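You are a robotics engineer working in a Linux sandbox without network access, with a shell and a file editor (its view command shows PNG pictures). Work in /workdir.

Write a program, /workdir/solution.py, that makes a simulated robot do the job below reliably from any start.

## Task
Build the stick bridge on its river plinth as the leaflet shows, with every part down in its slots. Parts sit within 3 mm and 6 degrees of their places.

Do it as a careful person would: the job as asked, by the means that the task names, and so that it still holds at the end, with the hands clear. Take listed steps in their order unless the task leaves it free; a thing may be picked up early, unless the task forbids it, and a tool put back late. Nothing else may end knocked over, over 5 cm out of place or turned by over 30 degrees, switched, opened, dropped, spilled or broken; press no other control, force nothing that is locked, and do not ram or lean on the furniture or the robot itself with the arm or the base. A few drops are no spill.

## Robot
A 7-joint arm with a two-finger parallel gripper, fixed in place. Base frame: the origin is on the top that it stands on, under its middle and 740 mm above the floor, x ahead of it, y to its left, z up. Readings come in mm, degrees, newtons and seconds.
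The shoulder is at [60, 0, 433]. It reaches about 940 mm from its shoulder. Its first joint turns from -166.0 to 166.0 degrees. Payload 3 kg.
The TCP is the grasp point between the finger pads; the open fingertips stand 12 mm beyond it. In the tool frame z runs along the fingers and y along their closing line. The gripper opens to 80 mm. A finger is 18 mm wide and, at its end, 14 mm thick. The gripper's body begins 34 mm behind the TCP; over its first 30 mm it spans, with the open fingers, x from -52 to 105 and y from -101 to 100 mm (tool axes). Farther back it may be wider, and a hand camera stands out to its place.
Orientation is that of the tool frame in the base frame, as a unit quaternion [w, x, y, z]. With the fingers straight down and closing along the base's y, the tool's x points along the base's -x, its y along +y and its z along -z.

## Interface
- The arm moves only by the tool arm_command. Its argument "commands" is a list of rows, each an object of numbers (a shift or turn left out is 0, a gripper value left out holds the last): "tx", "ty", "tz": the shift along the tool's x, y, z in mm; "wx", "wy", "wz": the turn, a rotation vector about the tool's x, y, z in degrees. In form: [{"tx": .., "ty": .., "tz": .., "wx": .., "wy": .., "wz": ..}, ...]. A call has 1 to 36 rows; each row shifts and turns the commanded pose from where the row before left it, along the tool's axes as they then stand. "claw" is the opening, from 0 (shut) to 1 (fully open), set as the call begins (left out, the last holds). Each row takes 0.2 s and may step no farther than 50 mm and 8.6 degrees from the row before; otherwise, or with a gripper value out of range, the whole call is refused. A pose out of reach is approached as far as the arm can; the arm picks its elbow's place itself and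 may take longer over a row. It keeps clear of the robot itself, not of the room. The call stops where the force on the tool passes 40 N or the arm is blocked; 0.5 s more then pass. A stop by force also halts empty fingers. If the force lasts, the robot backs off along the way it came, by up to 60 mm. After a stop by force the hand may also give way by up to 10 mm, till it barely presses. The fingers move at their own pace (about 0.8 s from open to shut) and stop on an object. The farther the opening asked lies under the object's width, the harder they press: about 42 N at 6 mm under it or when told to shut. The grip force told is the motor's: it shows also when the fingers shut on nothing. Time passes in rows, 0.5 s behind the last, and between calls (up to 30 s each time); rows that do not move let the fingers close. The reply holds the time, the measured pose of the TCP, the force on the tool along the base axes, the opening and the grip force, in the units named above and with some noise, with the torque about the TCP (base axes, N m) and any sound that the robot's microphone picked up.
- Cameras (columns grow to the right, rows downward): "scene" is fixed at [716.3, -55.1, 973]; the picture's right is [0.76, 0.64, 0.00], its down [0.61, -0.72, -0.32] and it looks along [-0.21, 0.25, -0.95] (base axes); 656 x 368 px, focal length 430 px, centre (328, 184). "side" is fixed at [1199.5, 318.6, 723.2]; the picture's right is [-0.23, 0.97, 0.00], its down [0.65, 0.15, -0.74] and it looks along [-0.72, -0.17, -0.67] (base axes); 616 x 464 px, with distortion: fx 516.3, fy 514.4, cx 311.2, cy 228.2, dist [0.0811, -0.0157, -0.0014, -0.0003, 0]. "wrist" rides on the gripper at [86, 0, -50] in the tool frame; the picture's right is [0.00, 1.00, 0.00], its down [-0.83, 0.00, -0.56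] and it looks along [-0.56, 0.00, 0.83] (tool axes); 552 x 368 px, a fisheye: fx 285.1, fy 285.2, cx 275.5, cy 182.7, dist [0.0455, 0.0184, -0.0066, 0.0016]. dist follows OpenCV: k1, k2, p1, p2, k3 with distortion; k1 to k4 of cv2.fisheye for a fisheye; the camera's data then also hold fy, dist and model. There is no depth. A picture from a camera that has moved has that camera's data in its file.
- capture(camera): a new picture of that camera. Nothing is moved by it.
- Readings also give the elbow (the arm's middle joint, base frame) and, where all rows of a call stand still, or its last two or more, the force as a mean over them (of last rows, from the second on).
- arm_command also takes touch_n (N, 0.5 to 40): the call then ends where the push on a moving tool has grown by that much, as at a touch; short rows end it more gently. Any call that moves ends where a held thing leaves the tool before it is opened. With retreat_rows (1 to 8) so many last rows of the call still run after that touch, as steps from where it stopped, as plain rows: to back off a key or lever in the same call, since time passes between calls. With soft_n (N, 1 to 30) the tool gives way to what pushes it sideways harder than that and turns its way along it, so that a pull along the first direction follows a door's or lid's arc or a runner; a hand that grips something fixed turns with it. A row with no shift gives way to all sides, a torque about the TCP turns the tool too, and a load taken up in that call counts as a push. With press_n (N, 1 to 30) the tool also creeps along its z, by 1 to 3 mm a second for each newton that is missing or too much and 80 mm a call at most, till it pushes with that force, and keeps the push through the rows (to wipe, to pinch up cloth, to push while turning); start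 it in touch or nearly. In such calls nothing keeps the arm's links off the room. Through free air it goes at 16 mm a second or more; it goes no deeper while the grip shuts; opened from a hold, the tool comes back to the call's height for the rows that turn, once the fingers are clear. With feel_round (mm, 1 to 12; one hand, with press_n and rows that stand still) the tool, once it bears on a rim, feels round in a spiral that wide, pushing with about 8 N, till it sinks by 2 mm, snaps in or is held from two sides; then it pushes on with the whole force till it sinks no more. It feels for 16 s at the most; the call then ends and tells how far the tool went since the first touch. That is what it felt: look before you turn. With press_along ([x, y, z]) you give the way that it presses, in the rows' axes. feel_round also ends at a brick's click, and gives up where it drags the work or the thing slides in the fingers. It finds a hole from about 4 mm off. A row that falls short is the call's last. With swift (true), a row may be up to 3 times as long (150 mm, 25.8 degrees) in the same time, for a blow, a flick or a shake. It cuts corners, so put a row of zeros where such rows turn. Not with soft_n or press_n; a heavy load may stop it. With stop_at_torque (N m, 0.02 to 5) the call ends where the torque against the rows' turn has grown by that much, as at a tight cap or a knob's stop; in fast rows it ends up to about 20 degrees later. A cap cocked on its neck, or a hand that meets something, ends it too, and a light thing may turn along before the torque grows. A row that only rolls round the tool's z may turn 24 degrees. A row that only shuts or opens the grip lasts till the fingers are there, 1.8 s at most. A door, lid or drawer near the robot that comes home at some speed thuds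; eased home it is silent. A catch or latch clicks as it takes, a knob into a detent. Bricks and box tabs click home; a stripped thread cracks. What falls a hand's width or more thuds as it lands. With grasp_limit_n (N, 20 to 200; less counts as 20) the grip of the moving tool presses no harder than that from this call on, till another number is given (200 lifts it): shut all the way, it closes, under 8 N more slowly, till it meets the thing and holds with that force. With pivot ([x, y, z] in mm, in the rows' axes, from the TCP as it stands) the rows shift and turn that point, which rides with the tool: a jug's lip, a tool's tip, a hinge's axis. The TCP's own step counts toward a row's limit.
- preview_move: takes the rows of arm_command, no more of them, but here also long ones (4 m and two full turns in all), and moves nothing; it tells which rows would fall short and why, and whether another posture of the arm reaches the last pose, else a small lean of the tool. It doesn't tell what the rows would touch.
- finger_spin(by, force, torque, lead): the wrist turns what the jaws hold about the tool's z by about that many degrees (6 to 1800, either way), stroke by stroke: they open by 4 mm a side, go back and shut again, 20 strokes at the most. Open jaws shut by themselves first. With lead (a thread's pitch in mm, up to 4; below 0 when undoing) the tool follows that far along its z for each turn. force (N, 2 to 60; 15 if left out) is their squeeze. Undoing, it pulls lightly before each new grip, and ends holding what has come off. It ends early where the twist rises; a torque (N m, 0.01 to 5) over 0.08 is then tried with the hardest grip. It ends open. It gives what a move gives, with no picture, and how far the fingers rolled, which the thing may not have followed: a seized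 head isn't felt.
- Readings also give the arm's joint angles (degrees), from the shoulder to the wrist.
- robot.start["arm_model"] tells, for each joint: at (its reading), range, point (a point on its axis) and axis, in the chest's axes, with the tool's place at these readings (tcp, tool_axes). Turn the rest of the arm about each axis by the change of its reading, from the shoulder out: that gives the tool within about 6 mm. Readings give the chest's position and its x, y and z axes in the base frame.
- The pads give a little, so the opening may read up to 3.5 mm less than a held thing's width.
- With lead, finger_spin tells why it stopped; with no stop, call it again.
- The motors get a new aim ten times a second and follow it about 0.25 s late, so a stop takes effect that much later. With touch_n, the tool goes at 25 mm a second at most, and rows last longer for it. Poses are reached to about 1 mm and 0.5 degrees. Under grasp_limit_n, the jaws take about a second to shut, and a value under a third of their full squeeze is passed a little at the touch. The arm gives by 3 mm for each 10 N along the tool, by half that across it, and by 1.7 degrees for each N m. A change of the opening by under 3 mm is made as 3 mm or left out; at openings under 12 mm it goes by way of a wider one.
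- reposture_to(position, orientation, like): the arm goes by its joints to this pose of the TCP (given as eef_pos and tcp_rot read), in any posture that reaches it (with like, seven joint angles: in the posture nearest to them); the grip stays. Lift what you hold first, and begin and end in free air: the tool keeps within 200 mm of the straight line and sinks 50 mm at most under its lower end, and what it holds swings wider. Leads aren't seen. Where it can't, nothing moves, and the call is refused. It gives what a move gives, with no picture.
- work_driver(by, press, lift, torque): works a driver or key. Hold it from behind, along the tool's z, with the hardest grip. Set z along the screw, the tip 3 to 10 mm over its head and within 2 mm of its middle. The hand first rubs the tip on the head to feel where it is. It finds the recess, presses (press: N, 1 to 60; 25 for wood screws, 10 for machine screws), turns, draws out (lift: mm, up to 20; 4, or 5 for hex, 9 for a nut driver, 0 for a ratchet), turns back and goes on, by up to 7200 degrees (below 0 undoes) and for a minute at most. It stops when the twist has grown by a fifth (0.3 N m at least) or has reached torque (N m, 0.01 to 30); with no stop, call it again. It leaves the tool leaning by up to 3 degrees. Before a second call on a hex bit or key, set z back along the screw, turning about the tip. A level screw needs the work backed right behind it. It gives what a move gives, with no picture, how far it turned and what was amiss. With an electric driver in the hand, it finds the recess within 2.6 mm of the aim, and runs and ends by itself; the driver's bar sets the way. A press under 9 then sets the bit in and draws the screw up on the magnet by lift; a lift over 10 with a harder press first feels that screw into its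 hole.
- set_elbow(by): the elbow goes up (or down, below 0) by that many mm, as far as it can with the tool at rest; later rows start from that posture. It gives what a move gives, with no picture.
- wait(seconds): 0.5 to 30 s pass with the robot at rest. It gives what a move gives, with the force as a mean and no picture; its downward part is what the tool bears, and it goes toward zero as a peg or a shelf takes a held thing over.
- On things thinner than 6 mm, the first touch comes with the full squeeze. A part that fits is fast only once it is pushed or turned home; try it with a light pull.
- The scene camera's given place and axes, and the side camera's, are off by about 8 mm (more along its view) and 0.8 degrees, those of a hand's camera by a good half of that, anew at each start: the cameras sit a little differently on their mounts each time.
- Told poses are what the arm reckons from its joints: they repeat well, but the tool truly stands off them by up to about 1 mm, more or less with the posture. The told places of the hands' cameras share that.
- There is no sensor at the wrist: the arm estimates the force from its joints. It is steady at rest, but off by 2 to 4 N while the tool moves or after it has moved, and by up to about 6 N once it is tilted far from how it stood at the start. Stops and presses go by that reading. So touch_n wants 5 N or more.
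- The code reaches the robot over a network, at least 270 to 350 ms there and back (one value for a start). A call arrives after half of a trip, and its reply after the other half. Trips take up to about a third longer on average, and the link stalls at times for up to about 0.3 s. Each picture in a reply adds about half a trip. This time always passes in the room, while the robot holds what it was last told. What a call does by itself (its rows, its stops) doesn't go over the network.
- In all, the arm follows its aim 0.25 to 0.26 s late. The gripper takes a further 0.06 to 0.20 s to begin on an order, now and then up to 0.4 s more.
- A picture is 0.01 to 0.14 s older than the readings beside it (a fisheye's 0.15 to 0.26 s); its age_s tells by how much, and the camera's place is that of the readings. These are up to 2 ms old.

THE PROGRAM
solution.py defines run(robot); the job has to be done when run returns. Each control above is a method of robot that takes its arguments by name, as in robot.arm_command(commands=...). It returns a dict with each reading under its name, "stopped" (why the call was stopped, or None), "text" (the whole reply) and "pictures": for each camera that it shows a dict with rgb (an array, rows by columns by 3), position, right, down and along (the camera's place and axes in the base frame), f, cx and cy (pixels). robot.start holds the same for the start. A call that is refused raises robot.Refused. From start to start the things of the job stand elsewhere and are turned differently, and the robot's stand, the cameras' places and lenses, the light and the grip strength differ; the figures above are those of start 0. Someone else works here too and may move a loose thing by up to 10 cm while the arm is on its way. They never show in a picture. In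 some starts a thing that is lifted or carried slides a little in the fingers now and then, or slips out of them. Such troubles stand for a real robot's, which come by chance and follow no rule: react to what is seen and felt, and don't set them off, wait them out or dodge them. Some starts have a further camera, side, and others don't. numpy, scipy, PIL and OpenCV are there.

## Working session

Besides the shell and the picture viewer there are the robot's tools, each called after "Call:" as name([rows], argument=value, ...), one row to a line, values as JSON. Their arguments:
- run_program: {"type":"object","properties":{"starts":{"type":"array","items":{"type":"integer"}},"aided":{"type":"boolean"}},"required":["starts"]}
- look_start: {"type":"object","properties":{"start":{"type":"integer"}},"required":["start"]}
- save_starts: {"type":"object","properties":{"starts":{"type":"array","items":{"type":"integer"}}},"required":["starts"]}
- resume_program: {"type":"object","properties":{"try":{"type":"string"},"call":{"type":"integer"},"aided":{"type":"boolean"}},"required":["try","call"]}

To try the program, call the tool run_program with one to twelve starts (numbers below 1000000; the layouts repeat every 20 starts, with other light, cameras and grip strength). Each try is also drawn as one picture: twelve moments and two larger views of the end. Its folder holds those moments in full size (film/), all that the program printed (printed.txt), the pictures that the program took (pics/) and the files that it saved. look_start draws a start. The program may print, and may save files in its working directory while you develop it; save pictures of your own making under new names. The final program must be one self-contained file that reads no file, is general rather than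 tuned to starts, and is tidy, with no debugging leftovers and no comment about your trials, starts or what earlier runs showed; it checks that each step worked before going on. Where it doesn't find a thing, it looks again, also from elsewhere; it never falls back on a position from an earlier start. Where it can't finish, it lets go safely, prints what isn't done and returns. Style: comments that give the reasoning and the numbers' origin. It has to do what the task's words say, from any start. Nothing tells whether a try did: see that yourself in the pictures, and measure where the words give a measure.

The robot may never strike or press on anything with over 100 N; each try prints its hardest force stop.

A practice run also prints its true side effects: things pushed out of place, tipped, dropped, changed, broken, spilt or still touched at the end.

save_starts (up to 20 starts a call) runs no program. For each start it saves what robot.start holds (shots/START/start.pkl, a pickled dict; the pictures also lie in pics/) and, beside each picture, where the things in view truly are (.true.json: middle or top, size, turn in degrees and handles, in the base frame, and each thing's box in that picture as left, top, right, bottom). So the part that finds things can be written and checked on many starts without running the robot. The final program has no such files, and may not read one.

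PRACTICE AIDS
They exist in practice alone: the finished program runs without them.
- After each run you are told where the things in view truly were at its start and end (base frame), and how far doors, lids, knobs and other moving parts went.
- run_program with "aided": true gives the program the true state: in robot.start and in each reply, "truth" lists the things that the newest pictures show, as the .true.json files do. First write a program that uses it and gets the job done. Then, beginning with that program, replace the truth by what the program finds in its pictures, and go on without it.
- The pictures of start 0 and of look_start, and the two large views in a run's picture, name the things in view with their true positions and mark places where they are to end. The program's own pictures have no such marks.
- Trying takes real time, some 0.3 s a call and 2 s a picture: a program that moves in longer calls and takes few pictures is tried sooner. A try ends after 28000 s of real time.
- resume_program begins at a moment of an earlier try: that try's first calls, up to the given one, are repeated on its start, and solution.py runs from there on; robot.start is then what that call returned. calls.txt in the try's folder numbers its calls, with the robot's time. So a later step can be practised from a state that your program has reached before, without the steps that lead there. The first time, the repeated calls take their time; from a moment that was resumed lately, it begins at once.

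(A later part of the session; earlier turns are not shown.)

```bash
cd /workdir && cat src/d_arm.py src/e_scene.py
```

```text
# ---------------------------------------------------------------------------------------- the arm

SHOULDER = np.array([60, 0, 433])
FULL_OPENING, MOST_ROWS = 80, 36
PAD_HALF_WIDTH, PAD_TIP = 9, 12      # a finger is 18 mm wide and ends 12 mm beyond the TCP
MID_ROLL = 45       # the last joint is in mid range when the camera looks this far left of outward
# A stop at 40 N takes effect up to 0.35 s late, and the arm pushes with 3.3 N a mm: coming down by
# 7 mm a row, it can't get over 80 N on a thing that it doesn't know of.
MOST_SINK = 7
TOUCH = 8           # N; the estimate of the force is off by up to 6
HIGH = 340          # from here the fingers can sink by 50 mm and still pass over the leaflet

# The gripper's body, the box on its back, the camera on its stalk and the wrist, in the tool frame.
HAND = Shape([box((-32, 32), (-102, 102), (-110, -34)), box((-52, 0), (-25, 25), (-110, -34)),
              box((0, 110), (-27, 27), (-110, -34)), box((-55, 55), (-55, 55), (-250, -110))], spacing=6)
STAND = Shape([box((-205, 142), (-135, 218), (0, 100))], spacing=10)     # the plate under the arm


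@functools.cache
def fingers(opening, margin=0):
    """Both fingers in the tool frame: the pads, and the shanks that flare out behind them."""
    y, m = opening / 2, margin
    x = PAD_HALF_WIDTH + m
    pad = box((-x, x), (y - m / 2, y + 14 + m), (-11 - m, PAD_TIP))
    shank = prism([(y + 5 - m, -11), (y + 14 + m, -2), (y + 29 + m, -24), (y + 29 + m, -36),
                   (y + 5 - m, -36)], 0, -x - 1, x + 1)
    return Shape(both_sides(1, pad, shank), spacing=3)


class Stuck(Exception):
    """A step that can't be done."""


class Retry(Exception):
    """A step that went wrong, but can be begun again."""


def roll_of(tool):
    """About how far the last joint stands from the middle of its range at this pose."""
    return wrap(yaw_of(tool) - heading(tool[:3, 3] - SHOULDER) - MID_ROLL)


def steps(A, B, shift, turn, sink=np.inf):
    """Poses from A to B, so far apart at most; the hand turns the way its last joint has room for."""
    yaw = wrap(yaw_of(B) - yaw_of(A))
    if abs(yaw) > 30:
        swing = wrap(heading(B[:3, 3] - SHOULDER) - heading(A[:3, 3] - SHOULDER))
        yaw = roll_of(B) - roll_of(A) + swing

    def spun(T, by):
        return pose(T[:3, 3], (0, 0, by)) @ pose(-T[:3, 3]) @ T

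    unspun = spun(B, -yaw)
    distance, tilt = apart(A, unspun)
    count = int(max(distance / shift, (abs(yaw) + tilt) / turn, (A[2, 3] - B[2, 3]) / sink)) + 1
    return [spun(between(A, unspun, k / count), yaw * k / count) for k in range(1, count + 1)]


def rows_along(start, path, *limits):
    rows = []
    for goal in path:
        for T in steps(start, goal, *limits):
            step, start = inv(start) @ T, T
            rows.append(dict(zip(('tx', 'ty', 'tz', 'wx', 'wy', 'wz'),
                                 map(float, [*step[:3, 3], *turn_of(step)]))))
    return rows


class Arm:
    """Moves the tool, and knows where it and its camera are."""

    def __init__(self, robot):
        self.robot = robot
        self.read(robot.start)
        self.told_mount = inv(self.tool) @ camera_pose(robot.start['pictures']['wrist'])
        self.mount = self.told_mount

    def read(self, reply):
        w, x, y, z = reply['tcp_rot']
        self.tool = pose(reply['eef_pos'])
        self.tool[:3, :3] = Rotation.from_quat([x, y, z, w]).as_matrix()
        self.opening, self.stopped = reply['grip_width'], reply.get('stopped')
        self.twist = max(abs(reply['joint angles'][k]) for k in (2, 4))       # of upper arm and forearm

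    def reaches(self, path):
        """Whether the arm can follow these poses from where it is."""
        rows = rows_along(self.tool, path, 400, 60)[:MOST_ROWS]
        return 'fall short' not in self.robot.preview_move(commands=rows)['text']

    def move(self, *path, shift=40, opening=None, **options):
        """Goes straight from pose to pose, shift mm a row; tells whether nothing stopped it."""
        rows = rows_along(self.tool, path, shift, 8.4, MOST_SINK)
        if opening is not None:
            options['claw'] = min(opening / FULL_OPENING, 1)
        for first in range(0, len(rows), MOST_ROWS):
            reply = self.robot.arm_command(commands=rows[first:first + MOST_ROWS], **options)
            self.read(reply)
            if self.stopped or 'out of reach' in reply['text']:
                break
        return not self.stopped

    def feel(self, goal, shift):
        """Goes to a pose, or till it touches. The force is only estimated, so a touch must repeat."""
        left = np.inf
        while not self.move(goal, shift=shift, touch_n=TOUCH) and apart(self.tool, goal)[0] < left - 1:
            left = apart(self.tool, goal)[0]

    def straighten(self, outward):
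        """Goes high up toward a heading, with the elbow on top and the wrist in line.

        Left to itself, the arm swings its elbow out and rolls its wrist over a little more with
        each move, till joints are at their ends.
        """
        self.move(raised(self.tool, max(HIGH - self.tool[2, 3], 0)))
        home = pose(SHOULDER * (1, 1, 0), (0, 0, outward)) @ tool_pose((600, 0, HIGH), MID_ROLL)
        x, y, z, w = Rotation.from_matrix(home[:3, :3]).as_quat()
        if self.tool[2, 3] > 120:       # the tool may sink by 50 mm on this way
            with contextlib.suppress(self.robot.Refused):
                self.read(self.robot.reposture_to(position=home[:3, 3].tolist(), orientation=[w, x, y, z],
                                                  like=[outward, 13, 0, 117, 0, 50, -MID_ROLL]))

    def settle(self, goal, tolerance=0.4):
        """Goes to a pose closely: friction in the joints leaves a single move up to 1.3 mm off."""
        for _ in range(4):
            miss = (self.tool[:3, 3] - goal[:3, 3]) * (1, 1, 0.5)
            if max(np.linalg.norm(miss), apart(self.tool, goal)[1]) < tolerance or not self.move(goal, shift=15):
                break

    def set_opening(self, opening):
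        self.read(self.robot.arm_command(commands=[{}], claw=opening / FULL_OPENING))

    def look(self):
        """A picture from the hand. Its axes tell the tool's turn more finely than the readings do."""
        picture = self.robot.capture(camera='wrist')['pictures']['wrist']
        self.tool[:3, :3] = (camera_pose(picture) @ inv(self.told_mount))[:3, :3]
        tool = self.tool.copy()
        return View(picture, tool @ self.mount, tool, [(fingers(round(self.opening), 1), tool)])


# -------------------------------------------------------------------------- what is on the table

class Part:
    """A part of the kit where it was last seen, and the slot that it sits in, if any."""

    def __init__(self, kind, T):
        self.kind, self.shape, self.T, self.slot = kind, SHAPES[kind], T, None

    def __str__(self):
        return f'{self.kind} at {pose_name(self.T)}'


class Slot:
    """A part's place in the plinth's frame, how deep it goes in, and where other slots bear it."""

    def __init__(self, kind, place, yaw, depth, bearers=()):
        self.kind, self.T, self.depth, self.bearers = kind, pose(place, (0, 0, yaw)), depth, bearers
        self.part = None

    def __str__(self):
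        return f'{self.kind} at {pose_name(self.T)} of the plinth'


def bridge_slots():
    """The leaflet's steps, in its order."""
    seat = POCKET_Z + PIER_SEAT
    piers = [Slot('pier', (x, 0, POCKET_Z), 90, 7) for x in (-2 * BAY, 0, 2 * BAY)]
    decks = [Slot('deck', (x, 0, seat), 0, 10, pair) for x, pair in ((-BAY, piers[:2]), (BAY, piers[1:]))]
    trusses = [Slot('truss', (0, y, seat), 0, 10, piers) for y in (TRUSS_Y, -TRUSS_Y)]
    ties = [Slot('tie', (x, 0, seat + TRUSS_TOP - TIE_TEETH), 90, 7, trusses) for x in (0, -BAY, BAY)]
    return piers + decks + trusses + ties


def like(T, other):
    """Of a part's two equal poses, the one that is turned like the other pose."""
    return T if T[:3, 0] @ other[:3, 0] > 0 else T @ HALF_TURN


def misfit(shape, T, goal):
    """How far the corners of a placed shape lie from those at its goal, along the base axes."""
    return moved(like(T, goal), shape.corners) - moved(goal, shape.corners)


# What shows of each part from above: its colour, a level in it, and its half sizes at that level.
LOOKS = {'tie': ('yellow', 12, 48, 6), 'deck': ('wood', 8, 55, 25), 'pier': ('wood', 30, 42, 11),
         'truss': ('wood', TRUSS_TOP - 3, 90, 4)}
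RACK_Z, RACK_TOP = BOARD_Z + 8, BOARD_Z + 17
LEAFLET_TOP = 265
LYING = (3, 3, 0.3, 0.2, 0.2, 3)      # how far a fit may shift and turn a part that lies level
# A right fit finds 0.45 to 1 of its edges, a wrong one under 0.4. From afar a right one may find as
# few as 0.3, so there the colour has to agree as well.
LIKELY, SURE = 0.3, 0.4


class Scene:
    """Finds the plinth and the parts, and keeps track of them."""

    def __init__(self, robot, arm):
        self.robot, self.arm = robot, arm
        self.plinth = None
        self.parts, self.racks, self.slots = [], [], bridge_slots()
        self.last_seen = []       # where parts were that have since gone missing

    def placed(self, but=None):
        """All known things as placed shapes."""
        return [(SHAPES['plinth'], self.plinth), *((p.shape, p.T) for p in self.parts if p is not but)]

    def built(self):
        """The plinth and what sits in it."""
        return [(SHAPES['plinth'], self.plinth), *((p.shape, p.T) for p in self.parts if p.slot)]

    def fixtures(self):
        return [(BOARD, self.plinth), (STAND, np.eye(4)), *self.racks]

    def loose(self):
        return [p for p in self.parts if not p.slot]

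    def missing(self, kind):
        return sum(s.kind == kind for s in self.slots) - sum(p.kind == kind for p in self.parts)

    def headroom(self, points):
        """How far points lie over the slope behind the board that is left to the leaflet.

        The leaflet's foot is farther back than the board's edge, and it leans away at over 35 degrees.
        """
        _, y, z = np.moveaxis(moved(inv(self.plinth), points), -1, 0)
        return z - np.clip((y - BOARD.high[1]) / 0.7, -50, LEAFLET_TOP)

    def fixed_view(self, camera='scene'):
        picture = self.robot.capture(camera=camera)['pictures'][camera]
        return View(picture, camera_pose(picture))

    # The plinth, and the camera's mount.

    def spot_plinth(self, view, plan):
        """The pose of the largest patch of paint, if it is about the plinth's size."""
        layer = plan.layer([view], 'paint', BOARD_Z + 11)
        score, T = plan.matches(layer, [SHAPES['plinth'].corners], 1)[0]
        return raised(T, BOARD_Z) if score > 0.35 else None     # a plinth in full view scores 0.7

    def find_plinth(self):
        """Finds the plinth in a room camera or from one of several places, and goes over it."""
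        arm, table = self.arm, Plan(pose((400, 0, 0)), 700, 900, 5)
        arm.move(raised(arm.tool, max(HIGH - arm.tool[2, 3], 0)), opening=FULL_OPENING)
        views = [View(p, camera_pose(p)) for p in self.robot.start['pictures'].values()]
        for bearing in (0, 50, -50, None):
            for T in (self.spot_plinth(view, table) for view in views):
                if T is not None:
                    arm.move(tool_pose((*T[:2, 3], HIGH), heading(T[:3, 3] - SHOULDER) + 105, 15))
                    view = arm.look()
                    T = self.spot_plinth(view, Plan(T, 300, 300, 3))
                    if T is not None:
                        self.plinth, share = locate(SHAPES['plinth'], T, [view], [], 8, 3,
                                                    (8, 8, 8, 1, 1, 3))
                        if share > SURE:
                            return view
            if bearing is not None:
                place = moved(pose(SHOULDER * (1, 1, 0), (0, 0, bearing)), np.array([400, 0, 400]))
                arm.move(tool_pose(place, bearing, 15))
                views = [arm.look(), self.fixed_view()]
        raise Stuck('the plinth was not found')

    def calibrate(self, overview):
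        """Measures the camera's mount and the plinth's pose, from four sides; gives the views.

        An error of the mount turns with the hand while the plinth stays, so the two come apart.
        """
        arm, shape, views = self.arm, SHAPES['plinth'], []
        outward = heading(self.plinth[:3, 3] - SHOULDER)
        for roll, lean, z in ((105, 0, 170), (185, 20, 170), (15, 20, 150), (-75, -10, 170)):
            arm.move(tool_pose((*self.plinth[:2, 3], z), outward + roll, lean))
            views.append(arm.look())
        sights = [locate(shape, self.plinth, [view], [], 16, 1.5, (5, 5, 8, 1, 1, 2))[0] for view in views]

        def plinth(x):
            return self.plinth @ pose(x[6:9], x[9:])

        def seen_in(view, x):
            """Where the plinth shows to a camera that is taken to sit on its told mount."""
            return view.camera @ inv(view.camera @ pose(x[:3], x[3:6])) @ plinth(x)

        # The plinth lies level on the board; the arm's own reckoning is good to 1 mm.
        self.plinth = pose((*self.plinth[:2, 3], BOARD_Z), (0, 0, heading(self.plinth[:3, 0])))
        spread = np.array([6, 6, 6, 0.7, 0.7, 0.7, 10, 10, 0.3, 0.1, 0.1, 2])
        rough = least_squares(lambda x: np.concatenate(
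            [misfit(shape, T, seen_in(view, x))[:8].ravel() for view, T in zip(views, sights)]
            + [x / spread]), np.zeros(12), loss='soft_l1').x
        x, share = adjust([(shape, np.eye(4))], views, lambda x, view: seen_in(view, rough + x),
                          spread, [])
        if share < SURE:
            raise Stuck("the pictures of the plinth don't agree")
        x += rough
        self.plinth, arm.mount = plinth(x), arm.mount @ pose(x[:3], x[3:6])
        views.append(overview)
        for view in views:
            view.camera = view.tool @ arm.mount
        # The plinth's y is to point at the leaflet: that is the side with less board.
        plan = Plan(self.plinth, 300, 250, 5)
        if np.sum(plan.layer(views, 'board', BOARD_Z) * plan.y) > 0:
            self.plinth = self.plinth @ HALF_TURN
        debug('calibrated', x, share, pose_name(self.plinth), heading(self.plinth[:3, 0]))
        return views

    def register(self, view, others):
        """Corrects a view by what is built; gives the arm's error there, which changes with posture."""
        frame = pose(view.tool[:3, 3])
        error, share = fit_group(self.built(), frame, [view], others, (0.7, 0.7, 0.7, 0.1, 0.1, 0.2))
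        debug('  registered', vec(inv(frame) @ error @ frame), share)
        if share < SURE:
            return np.eye(4)
        view.camera = inv(error) @ view.camera
        view.blockers = [(shape, inv(error) @ T) for shape, T in view.blockers]
        return error

    # The parts.

    def search(self, kind, views):
        """Adds the parts of this kind that the pictures show and that aren't known yet."""
        colour, level, length, width = LOOKS[kind]
        shape, plan = SHAPES[kind], Plan(self.plinth, 480, 300, 2)
        for rest in (RACK_Z, BOARD_Z) if kind in RACKS else (BOARD_Z,):
            if not self.missing(kind):
                break
            layer = plan.layer(views, colour, rest + level, self.placed()[1:])
            outline = box((-length, length), (-width, width), (0,))
            for score, T in plan.matches(layer, [outline], self.missing(kind) + 3):
                if self.missing(kind) and score > 0.2:
                    T, share = pin_down(shape, raised(T, rest), views, self.placed(), LYING)
                    filled = np.concatenate([view.filled(shape, T, colour, self.placed()) for view in views])
                    debug('  candidate', kind, score, vec(inv(self.plinth) @ T), share, np.mean(filled))
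                    if share > LIKELY and np.mean(filled) > 0.85 \
                            and not any(overlap(shape, T, *other) for other in self.placed()):
                        self.parts.append(Part(kind, T))
                        self.racks += [(RACKS[kind], T)] if rest == RACK_Z else []

    def hunt(self, kind, place, views):
        """Adds a part that lies in any way near a place; tells whether there was one."""
        shape, colour = SHAPES[kind], LOOKS[kind][0]
        alike = [p for p in self.parts if colour == 'wood' or p.kind == kind]       # ties are wood too
        space = Space(place, 120 + shape.radius, views, colour, [(p.shape, p.T) for p in alike],
                      [(p.shape, p.T) for p in self.parts if p not in alike],
                      [(SHAPES['plinth'], self.plinth), *self.fixtures()], self.plinth)
        T, share = space.find(shape)
        debug('HUNT', kind, vec(inv(self.plinth) @ T), share)
        for view in views:
            keep(view, [*self.placed(), (shape, T)])
        if share > SURE:
            self.parts.append(Part(kind, T))
        return share > SURE

    def refresh(self, place, views):
        """Measures the loose parts near a place anew, for a falling part may have knocked them."""
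        for part in self.loose():
            if part.shape.distance(moved(inv(part.T), np.array([[*place[:2], part.T[2, 3]]])))[0] < 120:
                T, share = locate(part.shape, part.T, views, self.placed(part), 6, 8, LYING)
                debug('  refreshed', part, vec(inv(part.T) @ T), share)
                part.T = T
                if share < LIKELY:
                    self.forget([part])

    def forget(self, parts):
        for part in parts:
            self.parts.remove(part)
            self.last_seen.append(part.T[:3, 3])
            if part.slot:
                part.slot.part = None

    def gone(self, view):
        """The loose parts that this picture should show, and doesn't."""
        seen = [(p, view.filled(p.shape, p.T, LOOKS[p.kind][0], self.placed(p))) for p in self.loose()]
        return [p for p, filled in seen if len(filled) > 40 and filled.mean() < 0.6]

    def check_seat(self, part, slot, views):
        """Measures a part that was let go in a slot; if it is down in its place, it counts as built."""
        errors = [self.register(view, [(part.shape, part.T)]) for view in views]
        goal, others = like(self.goal(slot), part.T), self.placed(part)
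        poses = [goal @ pose((x, y, z), (0, a, 0)) for x, y, z, a in itertools.product(
            either_way(3, 1), either_way(2, 1), range(8), either_way(4, 60 / part.shape.radius))]
        part.T, share = best_fit(part.shape, poses, 1, views, others, (2, 2, 2, 3, 2, 2), goal)
        height = misfit(part.shape, part.T, goal)[:, 2].max()
        debug('  placed' if share > LIKELY and height < 2 else 'UNSEATED', slot, vec(inv(goal) @ part.T), height, share)
        for view in views:
            keep(view, self.placed())
        if share < LIKELY or height > 2:
            return False
        # Down on its seat it lies level, but a truss may lean in its slots.
        x, y, _ = moved(inv(goal), part.T[:3, 3])
        lean, _, yaw = turn_of(inv(goal) @ part.T) * (part.kind == 'truss', 0, 1)
        spread = (1, 1, 0.1, 2 if part.kind == 'truss' else 0.1, 0.05, 1)
        part.T, share = fit(part.shape, goal @ pose((x, y, 0), (lean, 0, yaw)), views, others, spread, goal)
        debug('   level', vec(inv(goal) @ part.T), share)
        part.slot, slot.part = slot, part
        # The plinth has play in its cleats, and the pushes shift it.
        shift = np.mean([moved(error, goal[:3, 3]) - goal[:3, 3] for error in errors], axis=0) * (1, 1, 0)
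        self.plinth = pose(shift) @ self.plinth
        for built in self.parts:
            built.T = pose(shift) @ built.T if built.slot else built.T
        return True

    def displaced(self, views):
        """The built parts that aren't where they were; one that bears another is known by that one."""
        for view in views:
            self.register(view, [(p.shape, p.T) for p in self.loose()])
        covered = {bearer for slot in self.slots if slot.part for bearer in slot.bearers}
        found = []
        for part in (slot.part for slot in self.slots if slot.part and slot not in covered):
            T, share = fit(part.shape, part.T, views, self.placed(part), (2, 2, 2, 2, 2, 2))
            debug('  inspected', part.slot, vec(inv(part.T) @ T), share)
            if share < LIKELY or np.abs(misfit(part.shape, T, part.T)).max() > 2.5:
                found.append(part)
        return found

    def goal(self, slot):
        """A slot's pose, shifted and turned along with the parts that bear it."""
        planned = self.plinth @ slot.T
        if not slot.bearers:
            return planned
        contacts, shifts = [], []
        for bearer in slot.bearers:
            # The two cross at right angles, and meet at the height of the bearer's seat.
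            at = bearer.T[:3, 3] + bearer.T[:3, 0] * (bearer.T[:3, 0] @ (slot.T - bearer.T)[:3, 3])
            at = moved(self.plinth, np.array([*at[:2], slot.T[2, 3] + 5]))
            drawn = self.plinth @ bearer.T
            contacts.append(moved(inv(planned), at)[0])
            shifts.append((moved(like(bearer.part.T, drawn) @ inv(drawn), at) - at) @ planned[:3, :3])
        shift = np.mean(shifts, axis=0)
        slope = np.polyfit(contacts, np.array(shifts)[:, 1], 1)[0]
        return planned @ pose((*shift[:2], 0), (0, 0, np.degrees(slope)))
```

```bash
cd /workdir && sed -n 1,290p src/f_job.py
```

```text
# ---------------------------------------------------------------------------------------- the job

# Each pad touches with two rows of lands, 0.5 to 6.5 and 10.5 to 17.5 mm above the fingertip. A hold
# closes across a part. It is a place along the part and the height of the fingertips on it, chosen so
# that the lands meet wood: a pier by its body, or high by its posts where the hand must pass over a
# truss; a truss between its lugs, so far toward the camera that this sees the bottom chord past the end
# of the top one. For a part that has fallen over there follow its turn about its length and the width
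# that is held, which on a part on its side is counted from its underside.
HOLDS = {'pier': [(0, 11.5), (15, 11.5), (-15, 11.5), (33, 28), (-33, 28), (30, 11.5), (-30, 11.5),
                  (33, -8, 90, 40), (-33, -8, 90, 40), (25, -18.5, 180, 22), (-25, -18.5, 180, 22)],
         'deck': [(0, -4.5), (15, -4.5), (-15, -4.5), (0, 3), (27, -4.5), (-27, -4.5), (35, 3), (-35, 3),
                  (45, -6, 180, 50), (-45, -6, 180, 50), (0, -6, 180, 50)],
         'truss': [(-BAY / 2, TRUSS_TOP - 13), (BAY / 2 + 1, TRUSS_TOP - 13), (30, -1.5, 90, TRUSS_TOP),
                   (-30, -1.5, 90, TRUSS_TOP), (BAY / 2, -1.5, 90, 9), (-BAY / 2, -1.5, 90, 9)],
         'tie': [(0, 5), (10, 5), (-10, 5), (33, 5), (-33, 5)]}
# A pinch closes along a part, on a pair of its posts or lugs, with one land at a corner of each
# pad. The hand can turn far only about its closing line, so this is what rolls a fallen part upright.
# Given are the land's middle, the width there, and leans of the hand from the part's z, the best first.
PINCHES = {'pier': [((x, 7, 36.5), 16, (45, 55, 70, 90, 30, 15, 0, 110)) for x in (34, -34)],
           'truss': [((x, 1, 67), 24, (45, 60, 30, 90)) for x in (0, BAY, -BAY)]}
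# How a part can be left on the board: its turn at rest, and how far it may be tipped from that when it
# is let go. A pier rocks back on to its foot from up to 35 degrees.
RESTS = {'pier': [((0, 0, 0), 0), ((0, 0, 0), 20), ((0, 90, 0), 0), ((90, 0, 0), 0)],
         'deck': [((0, 0, 0), 0), ((0, 90, 0), 0), ((180, 0, 0), 0)],
         'truss': [((90, 0, 0), 0)],
         'tie': [((0, 0, 0), 0)]}
IN_HAND = (2, 1, 2, 0.7, 2, 0.7)      # the pads fix a part but for sliding and swinging between them
SWINGS = [pose((0, 0, 5), (0, a, 0)) for a in (-15, 15)]      # the room left for that on the way
NUDGES = ((0, 0), (0, 0), (0, 1.3), (0, -1.3), (2, 0), (-2, 0))      # of the aim, try after try
SHOVE = 60
MOST_STEPS = 40


class Grip:
    """A way to take a part: the tool's pose on it, and whether the part can go into its slot so.

    The open fingers may come twisted or canted against the part, which they square as they close.
    """

    def __init__(self, on_part, width, cost, final, twist=0, cant=0):
        self.on_part, self.width, self.cant, self.final = on_part, width, cant, final and not cant
        self.cost = cost + 2 * abs(twist) + 4 * abs(cant)
        a = np.radians(abs(twist) + abs(cant))
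        self.opening = round(width / np.cos(a) + (30 if cant else 2 * PAD_HALF_WIDTH) * np.tan(a) + 12)
        # Canted, the hand goes so much deeper that the higher finger still has its hold.
        canted = pose((0, 0, 4 + width / 2 * np.sin(a) * bool(cant)), (cant, 0, 0)) @ pose((0, 0, -4))
        self.approach = pose(on_part[:3, 3], (0, 0, twist)) @ pose(-on_part[:3, 3]) @ on_part @ canted


def holds(kind):
    for (rank, hold), flip, lean in itertools.product(enumerate(HOLDS[kind]), (0, 180), either_way(40, 10)):
        along, tip, *fallen = hold
        roll, width = fallen or (0, 2 * SHAPES[kind].high[1])
        a = np.radians(lean)
        height = tip - abs(lean) / 12 * (tip > 4) + PAD_TIP * np.cos(a) + PAD_HALF_WIDTH * abs(np.sin(a))
        on_part = pose(turn=(-roll, 0, 0)) @ pose((0, -width / 2 * (roll == 90), 0), (0, 0, flip)) \
            @ tool_pose((along, 0, height), 0, lean)
        # Only a tie is light and low enough to be turned by the fingers. With the camera
        # leaning far down, it would see the part end-on and measure it too badly for a slot.
        twists = either_way(60 if abs(along) < 20 else 45, 15) if kind == 'tie' else [0]
        for same in EQUALS if roll == 90 else EQUALS[:1]:
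            for twist, cant in [*((a, 0) for a in twists), *((0, a) for a in (12, -12, 24, -24))]:
                yield Grip(same @ on_part, round(width), 6 * rank + abs(lean),
                           not roll and lean >= -10, twist, cant)


def pinches(kind):
    for middle, width, leans in PINCHES.get(kind, ()):
        for (rank, lean), flip, land in itertools.product(enumerate(leans), (0, 180), (5.5, -5.5)):
            on_part = tool_pose(middle, 90, lean) @ pose(turn=(0, 0, flip)) @ pose((land, 0, 3.5 - PAD_TIP))
            yield from (Grip(same @ on_part, width, 60 + 6 * rank, kind == 'truss') for same in EQUALS)


@functools.cache
def grips(kind):
    """The holds and pinches with which the open hand is clear of the part itself."""
    part = SHAPES[kind], np.eye(4)
    return [grip for grip in (*holds(kind), *pinches(kind)) if grip.opening <= FULL_OPENING
            and clearance(HAND, grip.approach, *part) > 3 and clearance(fingers(grip.opening), grip.approach, *part) > 0.3]


# One move of a part: the grips to choose from, the goals, and the gap that the hand is to keep there.
# A goal is a pair of poses: where the part is let go, and where it then rests.
Stage = collections.namedtuple('Stage', 'grips goals gap')


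def backed(tool, distance):
    """The pose this far up from a part that is between the fingers, along the faces of the pads."""
    return pose(distance * unit((0, 0, 1) - tool[2, 1] * tool[:3, 1])) @ tool


def strain(tool):
    """A cost for poses near the ends of the reach: the wrist gets 200 to 719 mm from the shoulder."""
    back = tool[:3, 3] - 207 * tool[:3, 2] - SHOULDER
    span = np.linalg.norm(back - 88 * unit(back - (back @ tool[:3, 2]) * tool[:3, 2]))
    if not 205 < span < 718 or abs(roll_of(tool)) > 160:
        return np.inf
    return 3 * max(220 - span, 0) + 10 * max(span - 708, 0)


def toil(grip, start):
    """The cost of taking a part that lies so."""
    take = start @ grip.approach
    return grip.cost + strain(take) + strain(backed(take, 45))


def effort(tool):
    """Turning costs a little, and so does a lean outward, where the wrist is near its dead point."""
    return abs(roll_of(tool)) / 20 + 20 * max(tool[:2, 2] @ unit((tool[:3, 3] - SHOULDER)[:2]), 0)


class Builder:
    """Takes the parts to their slots."""

    def __init__(self, robot):
        self.arm = Arm(robot)
        self.scene = Scene(robot, self.arm)
        self.load, self.held = None, None      # the part in the fingers, and its pose in the tool frame
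        self.grip, self.origin = None, None    # how that part was taken, and from where
        self.failed_grips = set()

    # Getting about.

    def fits(self, tool, opening, part=None, gap=2.5):
        """Whether the arm may get to a pose with a gap to all things; the fingers may touch the part."""
        if tool[2, 2] > -0.25 or abs(tool[2, 1]) > 0.6 or strain(tool) == np.inf:
            return False
        scene, pads, skin = self.scene, fingers(opening), moved(tool, HAND.skin)
        return min(skin[:, 2].min(), scene.headroom(skin).min()) > gap and moved(tool, pads.corners)[:, 2].min() > 1 \
            and all(clearance(HAND, tool, *thing) > gap and clearance(pads, tool, *thing) > finger_gap
                    for things, finger_gap in ((scene.fixtures(), 0.5), (scene.placed(part), 1.5))
                    for thing in things)

    def arch(self, start, goal, load=None, held=None):
        """The lowest arch, from over start to over goal, on which hand and load clear all by 8 mm."""
        points = [HAND.skin, fingers(FULL_OPENING).skin[::2], fingers(0).corners]
        if load:
            points += [moved(swing @ held, load.shape.skin[::5]) for swing in SWINGS]
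        path = [start, *steps(start, goal, 15, 6)]
        swept = np.array([moved(T, np.vstack(points)) - (0, 0, T[2, 3]) for T in path])
        needed = np.maximum(RACK_TOP + 8 - swept[..., 2], -self.scene.headroom(swept))
        things = [(*thing, 12) for thing in [*self.scene.placed(load), (STAND, np.eye(4))]]
        # Someone may have moved a loose pier by 100 mm since it was last seen.
        things += [(p.shape, p.T, 110) for p in self.scene.loose() if p.kind == 'pier' and p is not load]
        for shape, T, margin in things:
            level = pose((*T[:2, 3], 0), (0, 0, heading(T[:3, 0])))
            corners, flat = moved(inv(level) @ T, shape.corners), moved(inv(level), swept)
            over = np.all(((flat > corners.min(0) - margin) & (flat < corners.max(0) + margin))[..., :2], -1)
            needed[over] = np.maximum(needed, corners[:, 2].max() + 8 - flat[..., 2])[over]
        heights = maximum_filter1d(needed.max(1), 3)
        heights[[0, -1]] = np.maximum(heights[[0, -1]], (start[2, 3], goal[2, 3]))
        bends = [0]
        while bends[-1] < len(path) - 1:        # as a string lies that is drawn tight over these heights
            rise = heights[bends[-1] + 1:] - heights[bends[-1]]
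            bends.append(bends[-1] + 1 + np.argmax((rise - 1) / np.arange(1, len(rise) + 1)))
        return [raised(path[k], heights[k] - path[k][2, 3]) for k in bends]

    def straighten(self):
        self.arm.straighten(heading(self.scene.plinth[:3, 3] - SHOULDER))
        self.check_load()

    def travel(self, goal, opening=None):
        """Goes up, over and down. Where the arm falls short of that, it is straightened and tries again."""
        for again in (False, True):
            if again:
                self.straighten()
            up, *over = self.arch(self.arm.tool, goal, self.load, self.held)
            for leg in ([up], over, [goal]):
                if max(apart(self.arm.tool, leg[-1])) > 2:
                    free = self.arm.move(*leg, opening=opening)
                    self.check_load()
                    if not free:
                        raise Retry(f'the arm was stopped: {self.arm.stopped}')
                    if max(apart(self.arm.tool, leg[-1])) > 6:
                        debug('SHORT', vec(inv(leg[-1]) @ self.arm.tool))
                        break
            else:
                return
        raise Retry(f"the arm doesn't get to {pose_name(goal)}")

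    def look_round(self, place, height=170, count=4):
        """Pictures of a place from above, from up to so many sides."""
        arm, views = self.arm, []
        arm.move(raised(arm.tool, max(height - arm.tool[2, 3], 0)), opening=FULL_OPENING)
        # Where the arm can't stand over the place, it looks from nearer the plinth.
        stands = [(pose((*(place + (self.scene.plinth[:3, 3] - place) * share)[:2], height)), back, lean)
                  for share, back, lean in ((0, 45, 0), (0, 0, 20), (0.25, 0, 20), (0.5, 0, 20))]
        first = roll_of(arm.tool)
        for roll in sorted((-135, -45, 45, 135), key=lambda roll: abs(roll - first)):
            if arm.twist > 75:
                self.straighten()
            yaw = heading(place - SHOULDER) + MID_ROLL + roll
            poses = (at @ pose(turn=(0, 0, yaw)) @ tool_pose((-back, 0, 0), 0, lean) for at, back, lean in stands)
            T = next((T for T in poses if self.fits(T, FULL_OPENING, gap=10) and arm.reaches([T])), None)
            if T is not None:
                with contextlib.suppress(Retry):
                    self.travel(T)
                views.append(arm.look())
            if len(views) == count:
                break
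        return views

    # Keeping track.

    def on_board(self, *xs):
        return [moved(self.scene.plinth, np.array([x, BOARD.middle[1], 0])) for x in xs]

    def find_kit(self, views):
        """Finds the parts where the kit has laid them out, upright and level."""
        for count in (1, 3):
            if any(map(self.scene.missing, LOOKS)):
                for place in self.on_board(230, -230):
                    views += self.look_round(place, 200, count)
                for kind in LOOKS:
                    self.scene.search(kind, views)
        debug('parts', *self.scene.loose())

    def find_strays(self):
        """Finds the missing parts: where they were last, or else anywhere on the board.

        Nothing is carried while a part is missing, for it may lie just where the load is to go.
        """
        scene = self.scene
        elsewhere = self.on_board(0, 150, -150, 300, -300)
        while any(map(scene.missing, LOOKS)):
            if not scene.last_seen and not elsewhere:
                raise Stuck('not found: ' + ', '.join(filter(scene.missing, LOOKS)))
            place = (scene.last_seen or elsewhere).pop(0)
            if views := self.look_round(place):
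                scene.refresh(place, views)
                for kind in LOOKS:
                    while scene.missing(kind) and scene.hunt(kind, place, views):
                        pass
        scene.last_seen = []

    def lose(self, parts, why):
        self.scene.forget(parts)
        raise Retry(why)

    def check_load(self):
        if self.load and self.arm.opening < self.grip.width - 3.6:      # the pads give up to 3.5 mm
            part, self.load = self.load, None
            part.T = self.arm.tool @ self.held
            self.lose([part], f'the {part} slipped out of the fingers')

    def inspect(self):
        """Checks that what is built is still in place."""
        if any(slot.part for slot in self.scene.slots):
            parts = self.scene.displaced(self.look_round(self.scene.plinth[:3, 3], 200))
            if parts:
                self.lose(parts, 'out of place: ' + ', '.join(map(str, parts)))

    # Taking.

    def ways(self, part, start, stage):
        """The grips that take a part from a pose to a stage, each with the numbers of such goals."""
        ranks = {grip: toil(grip, start) + effort(start @ grip.approach) for grip in stage.grips}
        for grip in sorted(ranks, key=ranks.get):
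            take = start @ grip.approach
            if ranks[grip] < np.inf and grip not in self.failed_grips and self.fits(take, grip.opening, part):
                puts = [release @ grip.on_part for release, _ in stage.goals]
                costs = [abs(roll_of(put) - roll_of(take) / 2) + np.linalg.norm(put[:3, 3] - take[:3, 3]) / 5
                         + 100 * put[2, 2] + 5 * effort(put) for put in puts]
                yield from ((grip, k) for k in np.argsort(costs) if self.fits(puts[k], grip.width + 12, part, stage.gap))

    def plan(self, part, start, stage, *later):
        """The grip and the goal of the first such way that the arm says it can go, and go on from."""
        goes_on = functools.cache(lambda k: not later or self.plan(part, stage.goals[k][1], later[0]))
        for grip, group in itertools.groupby(self.ways(part, start, stage), lambda way: way[0]):
            take = start @ grip.approach
            fetch = [*self.arch(self.arm.tool, backed(take, 45)), backed(take, 45), take]
            for _, k in itertools.islice(group, 8):
                put = stage.goals[k][0] @ grip.on_part
                carry = self.arch(take, raised(put, 25), part, inv(grip.on_part))
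                if self.arm.reaches([*fetch, *carry, put]):
                    if goes_on(k):
                        return grip, stage.goals[k]
                elif not self.arm.reaches([*fetch, carry[0]]):
                    break
        return None

    def places(self, part):
        """Goals in the roomiest spots of the board. On its front row a lying truss juts over the edge."""
        scene, shape = self.scene, part.shape
        things = [*scene.placed(part), *scene.racks]
        spots = moved(scene.plinth, box(range(-300, 301, 60), np.arange(BOARD.low[1] + 25, 0, 45), (0,)))
        room = np.min([other.distance(moved(inv(T), spots)) for other, T in things], axis=0)
        spots = spots[np.argsort(np.linalg.norm(spots - scene.plinth[:3, 3], axis=1) / 5 - np.minimum(room, 70))]
```

```bash
cd /workdir && sed -n 291,520p src/f_job.py
```

```text
        goals = []
        for spot, yaw, (turn, tip) in itertools.product(spots[:6], range(0, 360, 30), RESTS[part.kind]):
            at = pose(spot, (0, 0, heading(scene.plinth[:3, 0]) + yaw))
            release, rest = (at @ pose(turn=(a, 0, 0)) @ pose(turn=turn) @ pose(-shape.middle) for a in (tip, 0))
            release, rest = (raised(T, BOARD_Z - moved(T, shape.corners)[:, 2].min()) for T in (release, rest))
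            if all(clearance(shape, rest, *other) > 10 for other in things):
                goals += [(release @ same, rest @ same) for same in EQUALS]
        return goals

    def take(self, part, grip):
        """Looks at the part closely and grips it."""
        arm, scene = self.arm, self.scene
        debug('TAKE', part, vec(grip.on_part), vec(inv(grip.on_part) @ grip.approach)[3:])
        self.failed_grips.add(grip)
        self.travel(backed(part.T @ grip.approach, 45), grip.opening)
        view = arm.look()
        T, share = locate(part.shape, part.T, [view], scene.placed(part), 6, 5, LYING)
        debug('  close look', vec(inv(part.T) @ T), share)
        gone = {*scene.gone(view), *([part] if share < SURE else [])}
        if gone:
            self.failed_grips.remove(grip)
            self.lose(gone, 'moved: ' + ', '.join(map(str, gone)))
        part.T = T
        take = part.T @ grip.approach
        arm.move(backed(take, 16))
        arm.feel(take, 5)
        arm.settle(take, 0.7)
        if apart(arm.tool, take)[0] < 2.5:
            arm.set_opening(0)
        debug('  gripped', arm.opening, vec(inv(take) @ arm.tool))
        if not grip.width - 3.6 < arm.opening < (grip.width + 1.5 if grip.final else grip.opening - 8):
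            arm.set_opening(grip.opening)
            self.lose([part], f'the fingers missed the {part}')
        self.failed_grips.remove(grip)
        # The pads have centred the part and squared it to themselves.
        held = inv(arm.tool) @ part.T if np.allclose(grip.approach, grip.on_part) else inv(grip.on_part)
        squared = turn_of(held @ grip.on_part) * (1, 0, 1)
        held = pose(turn=-squared) @ held
        held[1, 3] = inv(grip.on_part)[1, 3]
        self.load, self.held, self.grip, self.origin = part, held, grip, part.T

    # Setting down.

    def see_load(self):
        """Measures the part in the fingers against what is built; gives the arm's error."""
        self.check_load()
        view, part, scene = self.arm.look(), self.load, self.scene
        error = scene.register(view, [(part.shape, view.tool @ self.held)])
        tool, others = inv(error) @ view.tool, scene.placed(part)
        for step in (1.5, 4):       # a wider search only where the part isn't found close by
            slides = [tool @ pose((x, 0, z), (0, a, 0)) @ self.held for x, z, a in itertools.product(
                either_way(4 * step, step), either_way(4 * step, step), either_way(6 * step, step))]
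            part.T, share = best_fit(part.shape, slides, step, [view], others, IN_HAND, tool)
            if share > SURE:
                break
        slide = vec(inv(tool) @ part.T @ inv(self.held))
        debug('SLIDE' if np.abs(slide).max() > 2 or share < 0.5 else '  in hand', part.kind, slide, share)
        keep(view, scene.placed())
        self.held = inv(tool) @ part.T
        return error

    def lower(self, goal, depth):
        """Lowers the load into a slot that is so deep, till it is under the rim."""
        arm, part = self.arm, self.load
        hover = depth + 6 + part.shape.radius / 6       # clear even if the part has swung by 10 degrees
        self.travel(raised(goal @ inv(self.held), hover))
        for nudge in NUDGES:
            for _ in range(3):
                put = self.see_load() @ goal @ pose((*nudge, 0)) @ inv(self.held)
                miss, tilt = apart(arm.tool, raised(put, hover))
                if miss < 5 and tilt < 1.5:
                    break
                arm.move(raised(put, hover))
            arm.settle(raised(put, depth + 2))
            self.check_load()
            arm.feel(raised(put, -1.5), 1.2)     # slowly: at speed a graze reads as a touch
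            debug('  pushed to', vec(inv(put) @ arm.tool))
            self.see_load()
            off = misfit(part.shape, part.T, goal)
            debug('  seat', off.min(0), off.max(0))
            if off[:, 2].max() < depth - 1:
                return
            debug('AGAIN', part, off[:, 2].min(), off[:, 2].max())
            arm.move(raised(put, hover), shift=10)
        raise Retry(f"the {part.kind} doesn't go in")

    def let_go(self):
        """Opens a little and lifts off. The arm is too stiff to follow a bevel, but a freed part does."""
        self.arm.set_opening(self.grip.width + 12)
        self.load = None
        self.arm.move(backed(self.arm.tool, 45), shift=15)

    def set_down(self, height):
        """Lowers the tool to a height, or till the load touches something, and lets go."""
        self.arm.feel(raised(self.arm.tool, height - self.arm.tool[2, 3]), 3)
        self.load.T = self.arm.tool @ self.held
        self.let_go()

    def put_down(self, goal):
        put = goal @ inv(self.held)
        self.travel(raised(put, 25))
        self.arm.settle(raised(put, 15))
        self.set_down(put[2, 3])

    def put_back(self):
        """Returns a load to where it was taken, or else sets it down on what is below."""
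        with contextlib.suppress(Retry):
            if self.load:
                self.put_down(self.origin)
        if self.load:
            self.set_down(0)

    def look_across(self, part):
        """A picture of a part from its side."""
        place = moved(part.T, part.shape.middle) + (0, 0, 110)
        poses = [tool_pose(place, heading(part.T[:3, 1]) + flip, lean) for lean in (0, 15) for flip in (0, 180)]
        for T in sorted(poses, key=lambda T: abs(roll_of(T)) > 110):
            if self.fits(T, FULL_OPENING, gap=10):
                with contextlib.suppress(Retry):
                    self.travel(T, FULL_OPENING)
                break
        return self.arm.look()

    # The whole.

    def insert(self, part, grip, slot, goal):
        self.take(part, grip)
        self.lower(goal, slot.depth)
        self.let_go()
        if not self.scene.check_seat(part, slot, [self.arm.look(), self.look_across(part)]):
            raise Retry(f'the {slot} is not down in its slots')

    def relay(self, part, last):
        """Leaves a part on the board so that it needs a move less to its slot; tells if there was a way."""
        places, stages = self.places(part), [last]
        plain = [grip for grip in grips(part.kind) if not grip.cant]
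        for _ in range(3):
            goals = [place for place in places if any(self.ways(part, place[1], stages[0]))]
            debug('  relay goals', len(goals), len(places))
            if plan := self.plan(part, part.T, Stage(grips(part.kind), goals, 6), *stages):
                grip, (release, rest) = plan
                self.take(part, grip)
                debug('RELAY', vec(grip.on_part), vec(inv(self.scene.plinth) @ release))
                self.put_down(release)
                if max(apart(release, rest)) > 1:       # it has yet to settle
                    self.scene.forget([part])
                return True
            stages.insert(0, Stage(plain, goals, 6))
        return False

    def shove(self, part):
        """Pushes a part that no grip gets at toward more room, with shut fingers; tells if it could."""
        arm, scene = self.arm, self.scene
        things, middle = [*scene.placed(part), *scene.racks], moved(part.T, part.shape.middle)
        heights = moved(part.T, part.shape.corners)[:, 2]
        open_board = moved(scene.plinth, np.array([0, -125, 0]))      # the strip in front of the plinth

        def room(shift):
            return min(clearance(part.shape, pose(shift) @ part.T, *thing) for thing in things)

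        ways = [pose(turn=(0, 0, a))[:3, 0] for a in range(0, 360, 10)]
        ways = [way for way in ways if min(room(s * way) for s in range(5, SHOVE + 1, 5)) > -3
                and over_board(moved(inv(scene.plinth), middle + SHOVE * way), -15)]
        ways.sort(key=lambda way: np.linalg.norm(middle + SHOVE * way - open_board) / 5 - room(SHOVE * way))
        for way, z, yaw, lean in itertools.product(
                ways, np.arange(heights.min() + 2, heights.max() - 2, 4), range(0, 360, 45), (0, 20)):
            line = [tool_pose((*(middle + s * way)[:2], z), heading(way) + yaw, lean) @ pose((0, 0, -PAD_TIP))
                    for s in range(-160, SHOVE, 5)]
            first = next((k for k, T in enumerate(line) if clearance(fingers(0), T, part.shape, part.T) < 0), 0)
            line = line[max(first - 2, 0):first + SHOVE // 5]
            if first > 1 and self.fits(line[0], 0) and all(self.fits(T, 0, part) for T in line) \
                    and arm.reaches([raised(line[0], 40), line[0], line[-1]]):
                debug('SHOVE', part, way, z, yaw, lean)
                self.travel(raised(line[0], 40), 0)
                if arm.move(line[0], touch_n=TOUCH):
                    arm.feel(line[-1], 4)
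                arm.move(raised(arm.tool, 40))
                part.T = pose(SHOVE * way) @ part.T
                scene.forget([part])
                return True
        return False

    def work_on(self, slot):
        """Fills a slot, or else brings a part for it nearer to where it can be taken well."""
        self.straighten()
        scene, goal = self.scene, self.scene.goal(slot)
        parts = sorted((p for p in scene.loose() if p.kind == slot.kind), key=lambda p: apart(p.T, goal)[0])
        # A part that has fallen on to the plinth or the bridge is in the way of the others.
        parts = [p for p in parts if any(clearance(p.shape, p.T, *b) < 15 for b in scene.built())] or parts
        last = Stage([g for g in grips(slot.kind) if g.final], [(goal @ same,) * 2 for same in EQUALS], 2.5)
        for (low, high), part in itertools.product(itertools.pairwise((0, 1, 15, 45, np.inf)), parts):
            choice = [grip for grip in last.grips if low <= toil(grip, part.T) < high]
            if plan := self.plan(part, part.T, last._replace(grips=choice)):
                grip, (goal, _) = plan
                return self.insert(part, grip, slot, goal)
        if not any(self.relay(part, last) for part in parts) and not any(map(self.shove, parts)):
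            raise Stuck(f'no part can be brought to the {slot}')

    def build(self):
        scene, upset = self.scene, False
        self.find_kit(scene.calibrate(scene.find_plinth()))
        for _ in range(MOST_STEPS):
            try:
                self.put_back()
                self.find_strays()
                slot = next((slot for slot in scene.slots if not slot.part), None)
                if upset or not slot:
                    self.inspect()
                if not slot:
                    return
                upset = False
                self.work_on(slot)
            except Retry as why:
                debug('RETRY', why)
                upset = True
        raise Stuck('too many steps went wrong')


def run(robot):
    builder = Builder(robot)
    try:
        builder.build()
    except Stuck as why:
        print('Not done:', why)
    builder.put_back()
    builder.arm.move(raised(builder.arm.tool, 100))
```

```bash
cd /workdir && cat dev/lib.py | head -80; cat /tmp/q.py; cat dev/t10.py; ls cases | tail -30; ls runs | tail -20
```

```text
import glob,pickle,sys,time,json
exec(''.join(open(f).read() for f in sorted(glob.glob('/workdir/src/*.py'))))
def overlay(view,things,sc=3,crop=None,g=0.8,others=()):
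    im=cv2.resize(np.clip((view.picture['rgb'][...,::-1]/255.)**g*255,0,255).astype(np.uint8),None,fx=sc,fy=sc,interpolation=cv2.INTER_CUBIC)
    for i,(sh,T) in enumerate(things):
        p,t=view.edges(sh,T,list(things)+list(others))
        if not len(p): continue
        at,n=view.across(p,t,T); m,c=view.match(at,n,1.5)
        for a,nn,mm,cc in zip(at,n,m,c):
            q=(a+0.5)*sc-0.5; tt=nn[::-1]*(1,-1)*sc*0.8
            col=(0,255,0) if abs(mm)<0.5 and cc>.5 else (255,255,0) if abs(mm)<1 and cc>.5 else (255,0,255)
            cv2.line(im,tuple(((q-tt)*16).astype(int)),tuple(((q+tt)*16).astype(int)),col,1,cv2.LINE_AA,4)
    for sh,T in view.blockers:
        for a in view.pixels(sh.points,T): cv2.circle(im,tuple((a*sc).astype(int)),1,(0,0,255),-1)
    if crop: im=im[crop[2]*sc:crop[3]*sc,crop[0]*sc:crop[1]*sc]
    return im
def grid(ims,cols):
    h=max(i.shape[0] for i in ims);w=max(i.shape[1] for i in ims)
    ims=[cv2.copyMakeBorder(i,0,h-i.shape[0],0,w-i.shape[1],0) for i in ims]
    while len(ims)%cols: ims.append(np.zeros_like(ims[0]))
    return np.vstack([np.hstack(ims[i:i+cols]) for i in range(0,len(ims),cols)])
def vec(T): return np.r_[T[:3,3],turn_of(T)].round(2)
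np.set_printoptions(suppress=True,linewidth=200)
def debug(*a): print(*(f'{x:.2f}' if isinstance(x, (float, np.floating)) else x for x in a))
def keep(*a): pass
class End(Exception): pass
class Replay:
    """Gives the recorded replies in order."""
    class Refused(Exception): pass
    def __init__(s,run,upto=10**9):
        s.start,s.log,s.kept=pickle.load(open(glob.glob(f'/workdir/runs/{run:03d}_*/log.pkl' if isinstance(run,int) else f'/workdir/runs/{run}/log.pkl')[0],'rb')); s.i=0; s.upto=upto
    def __getattr__(s,name):
        def call(**kw):
            if s.i>=min(len(s.log),s.upto): raise End()
            n,k,r=s.log[s.i]; s.i+=1
            if n!=name: raise End(f'call {s.i}: {name} but log has {n}')
            return r
        return call
def kept(run,ids=None,sc=2):
    R=Replay(run); ims=[]
    for i,C,th in R.kept:
        if ids is None or i in ids:
            p=list(R.log[i-1][2]['pictures'].values())[0]
            im=overlay(View(p,C),[(SHAPES[k],T) for k,T in th],sc); cv2.putText(im,str(i),(5,25),0,0.9,(0,0,255),2); ims.append(im)
    return ims
def pics(run,ids,sc=1):
    R=Replay(run); ims=[]
    for i in ids:
        im=cv2.resize(list(R.log[i-1][2]['pictures'].values())[0]['rgb'][...,::-1],None,fx=sc,fy=sc,interpolation=cv2.INTER_CUBIC); cv2.putText(im,str(i),(5,25),0,0.9,(0,0,255),2); ims.append(im)
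    return ims
import sys; sys.path.insert(0,'/workdir/dev')
from t10 import *
for case in ('s_030_start247',):
    B,c=load(case); sc=B.scene
    slot=next(s for s in sc.slots if not s.part); goal=sc.goal(slot)
    for part in sc.loose()[:1]:
        print(part)
        for final in (True,False):
            last=Stage([g for g in grips('tie') if g.final==final], [(goal @ same,) * 2 for same in EQUALS], 2.5)
            gs=[g for g in last.grips if clearance(part.shape,part.T@g.approach@inv(g.on_part),STAND,np.eye(4))>0.5 and toil(g,part.T)<np.inf and B.fits(part.T@g.approach,g.opening,part)]
            for g in sorted(gs,key=lambda g:toil(g,part.T))[:8]:
                t=part.T@g.approach
                print('  ',final,round(toil(g,part.T)),vec(g.on_part)[[0,3,4,5]].round(),round(apart(g.on_part,g.approach)[1]),'stand gap',round(clearance(part.shape,t@inv(g.on_part),STAND,np.eye(4)),1),'hand',round(clearance(HAND,t,STAND,np.eye(4)),1),[B.fits(goal@s@g.on_part,24,part) for s in EQUALS])
from lib import *
class Fake:
    def __init__(s): s.start=Replay('022_start66').start
    def preview_move(s,**k): return {'text':''}
class Halt(Exception): pass
def load(case):
    B=Builder(Fake()); sc=B.scene; c=pickle.load(open(f'/workdir/cases/{case}.pkl','rb'))
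    sc.plinth,B.arm.tool=c['plinth'],c['tool']
    for k,T,s in c['parts']:
        p=Part(k,T); sc.parts.append(p)
        if s is not None: p.slot=sc.slots[s]; p.slot.part=p
    sc.racks=[(RACKS[k],T) for k,T in c['racks']]
    def take(part,grip): print('take',part,vec(grip.on_part),vec(inv(grip.on_part)@grip.approach)[3:],grip.width,'tilt',np.degrees(np.arccos(-(part.T@grip.approach)[2,2])).round())
    B.take=take; B.put_down=lambda T:None
    def insert(part,grip,slot,goal): take(part,grip); print('insert')
    B.insert=insert; B.travel=lambda *a:None; B.arm.move=lambda *a,**k:True
    if 'views' in c: c['views']=[View(p,C,t,[(fingers(80,1),t)]) for p,C,t in c['views']]
    return B,c
if __name__=='__main__':
    t=time.time()
    for k in HOLDS: print(k,len(grips(k)),end=' ')
    print(time.time()-t)
    for n in sys.argv[1:]:
        B,c=load(n); sc=B.scene; t=time.time()
        if 'views' in c: sc.refresh(c['place'],c['views']); sc.hunt(c['kind'],c['place'],c['views'])
        try: B.work_on(next(s for s in sc.slots if not s.part))
        except Stuck as e: print(e)
        print(round(time.time()-t,1),'s')
h_024_start109_52.pkl
h_024_start109_99.pkl
h_024_start111_161.pkl
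h_024_start111_186.pkl
h_024_start111_52.pkl
h_024_start111_97.pkl
h_024_start115_152.pkl
h_024_start115_176.pkl
h_024_start115_237.pkl
h_024_start115_49.pkl
h_024_start115_91.pkl
h_030_start247_37.pkl
s_023_start61.pkl
s_023_start62.pkl
s_023_start66.pkl
s_023_start69.pkl
s_024_start100.pkl
s_024_start101.pkl
s_024_start106.pkl
s_024_start109.pkl
s_024_start111.pkl
s_024_start115.pkl
s_029_start222.pkl
s_029_start226.pkl
s_029_start227.pkl
s_029_start229.pkl
s_029_start231.pkl
s_029_start235.pkl
s_030_start247.pkl
side66.pkl
026_start209
026_start210
026_start211
026_start212
027_start200
028_start201
029_start222
029_start226
029_start227
029_start229
029_start231
029_start235
030_start242
030_start246
030_start247
030_start251
031_start247
032_start247
033_start247
034_start247
```

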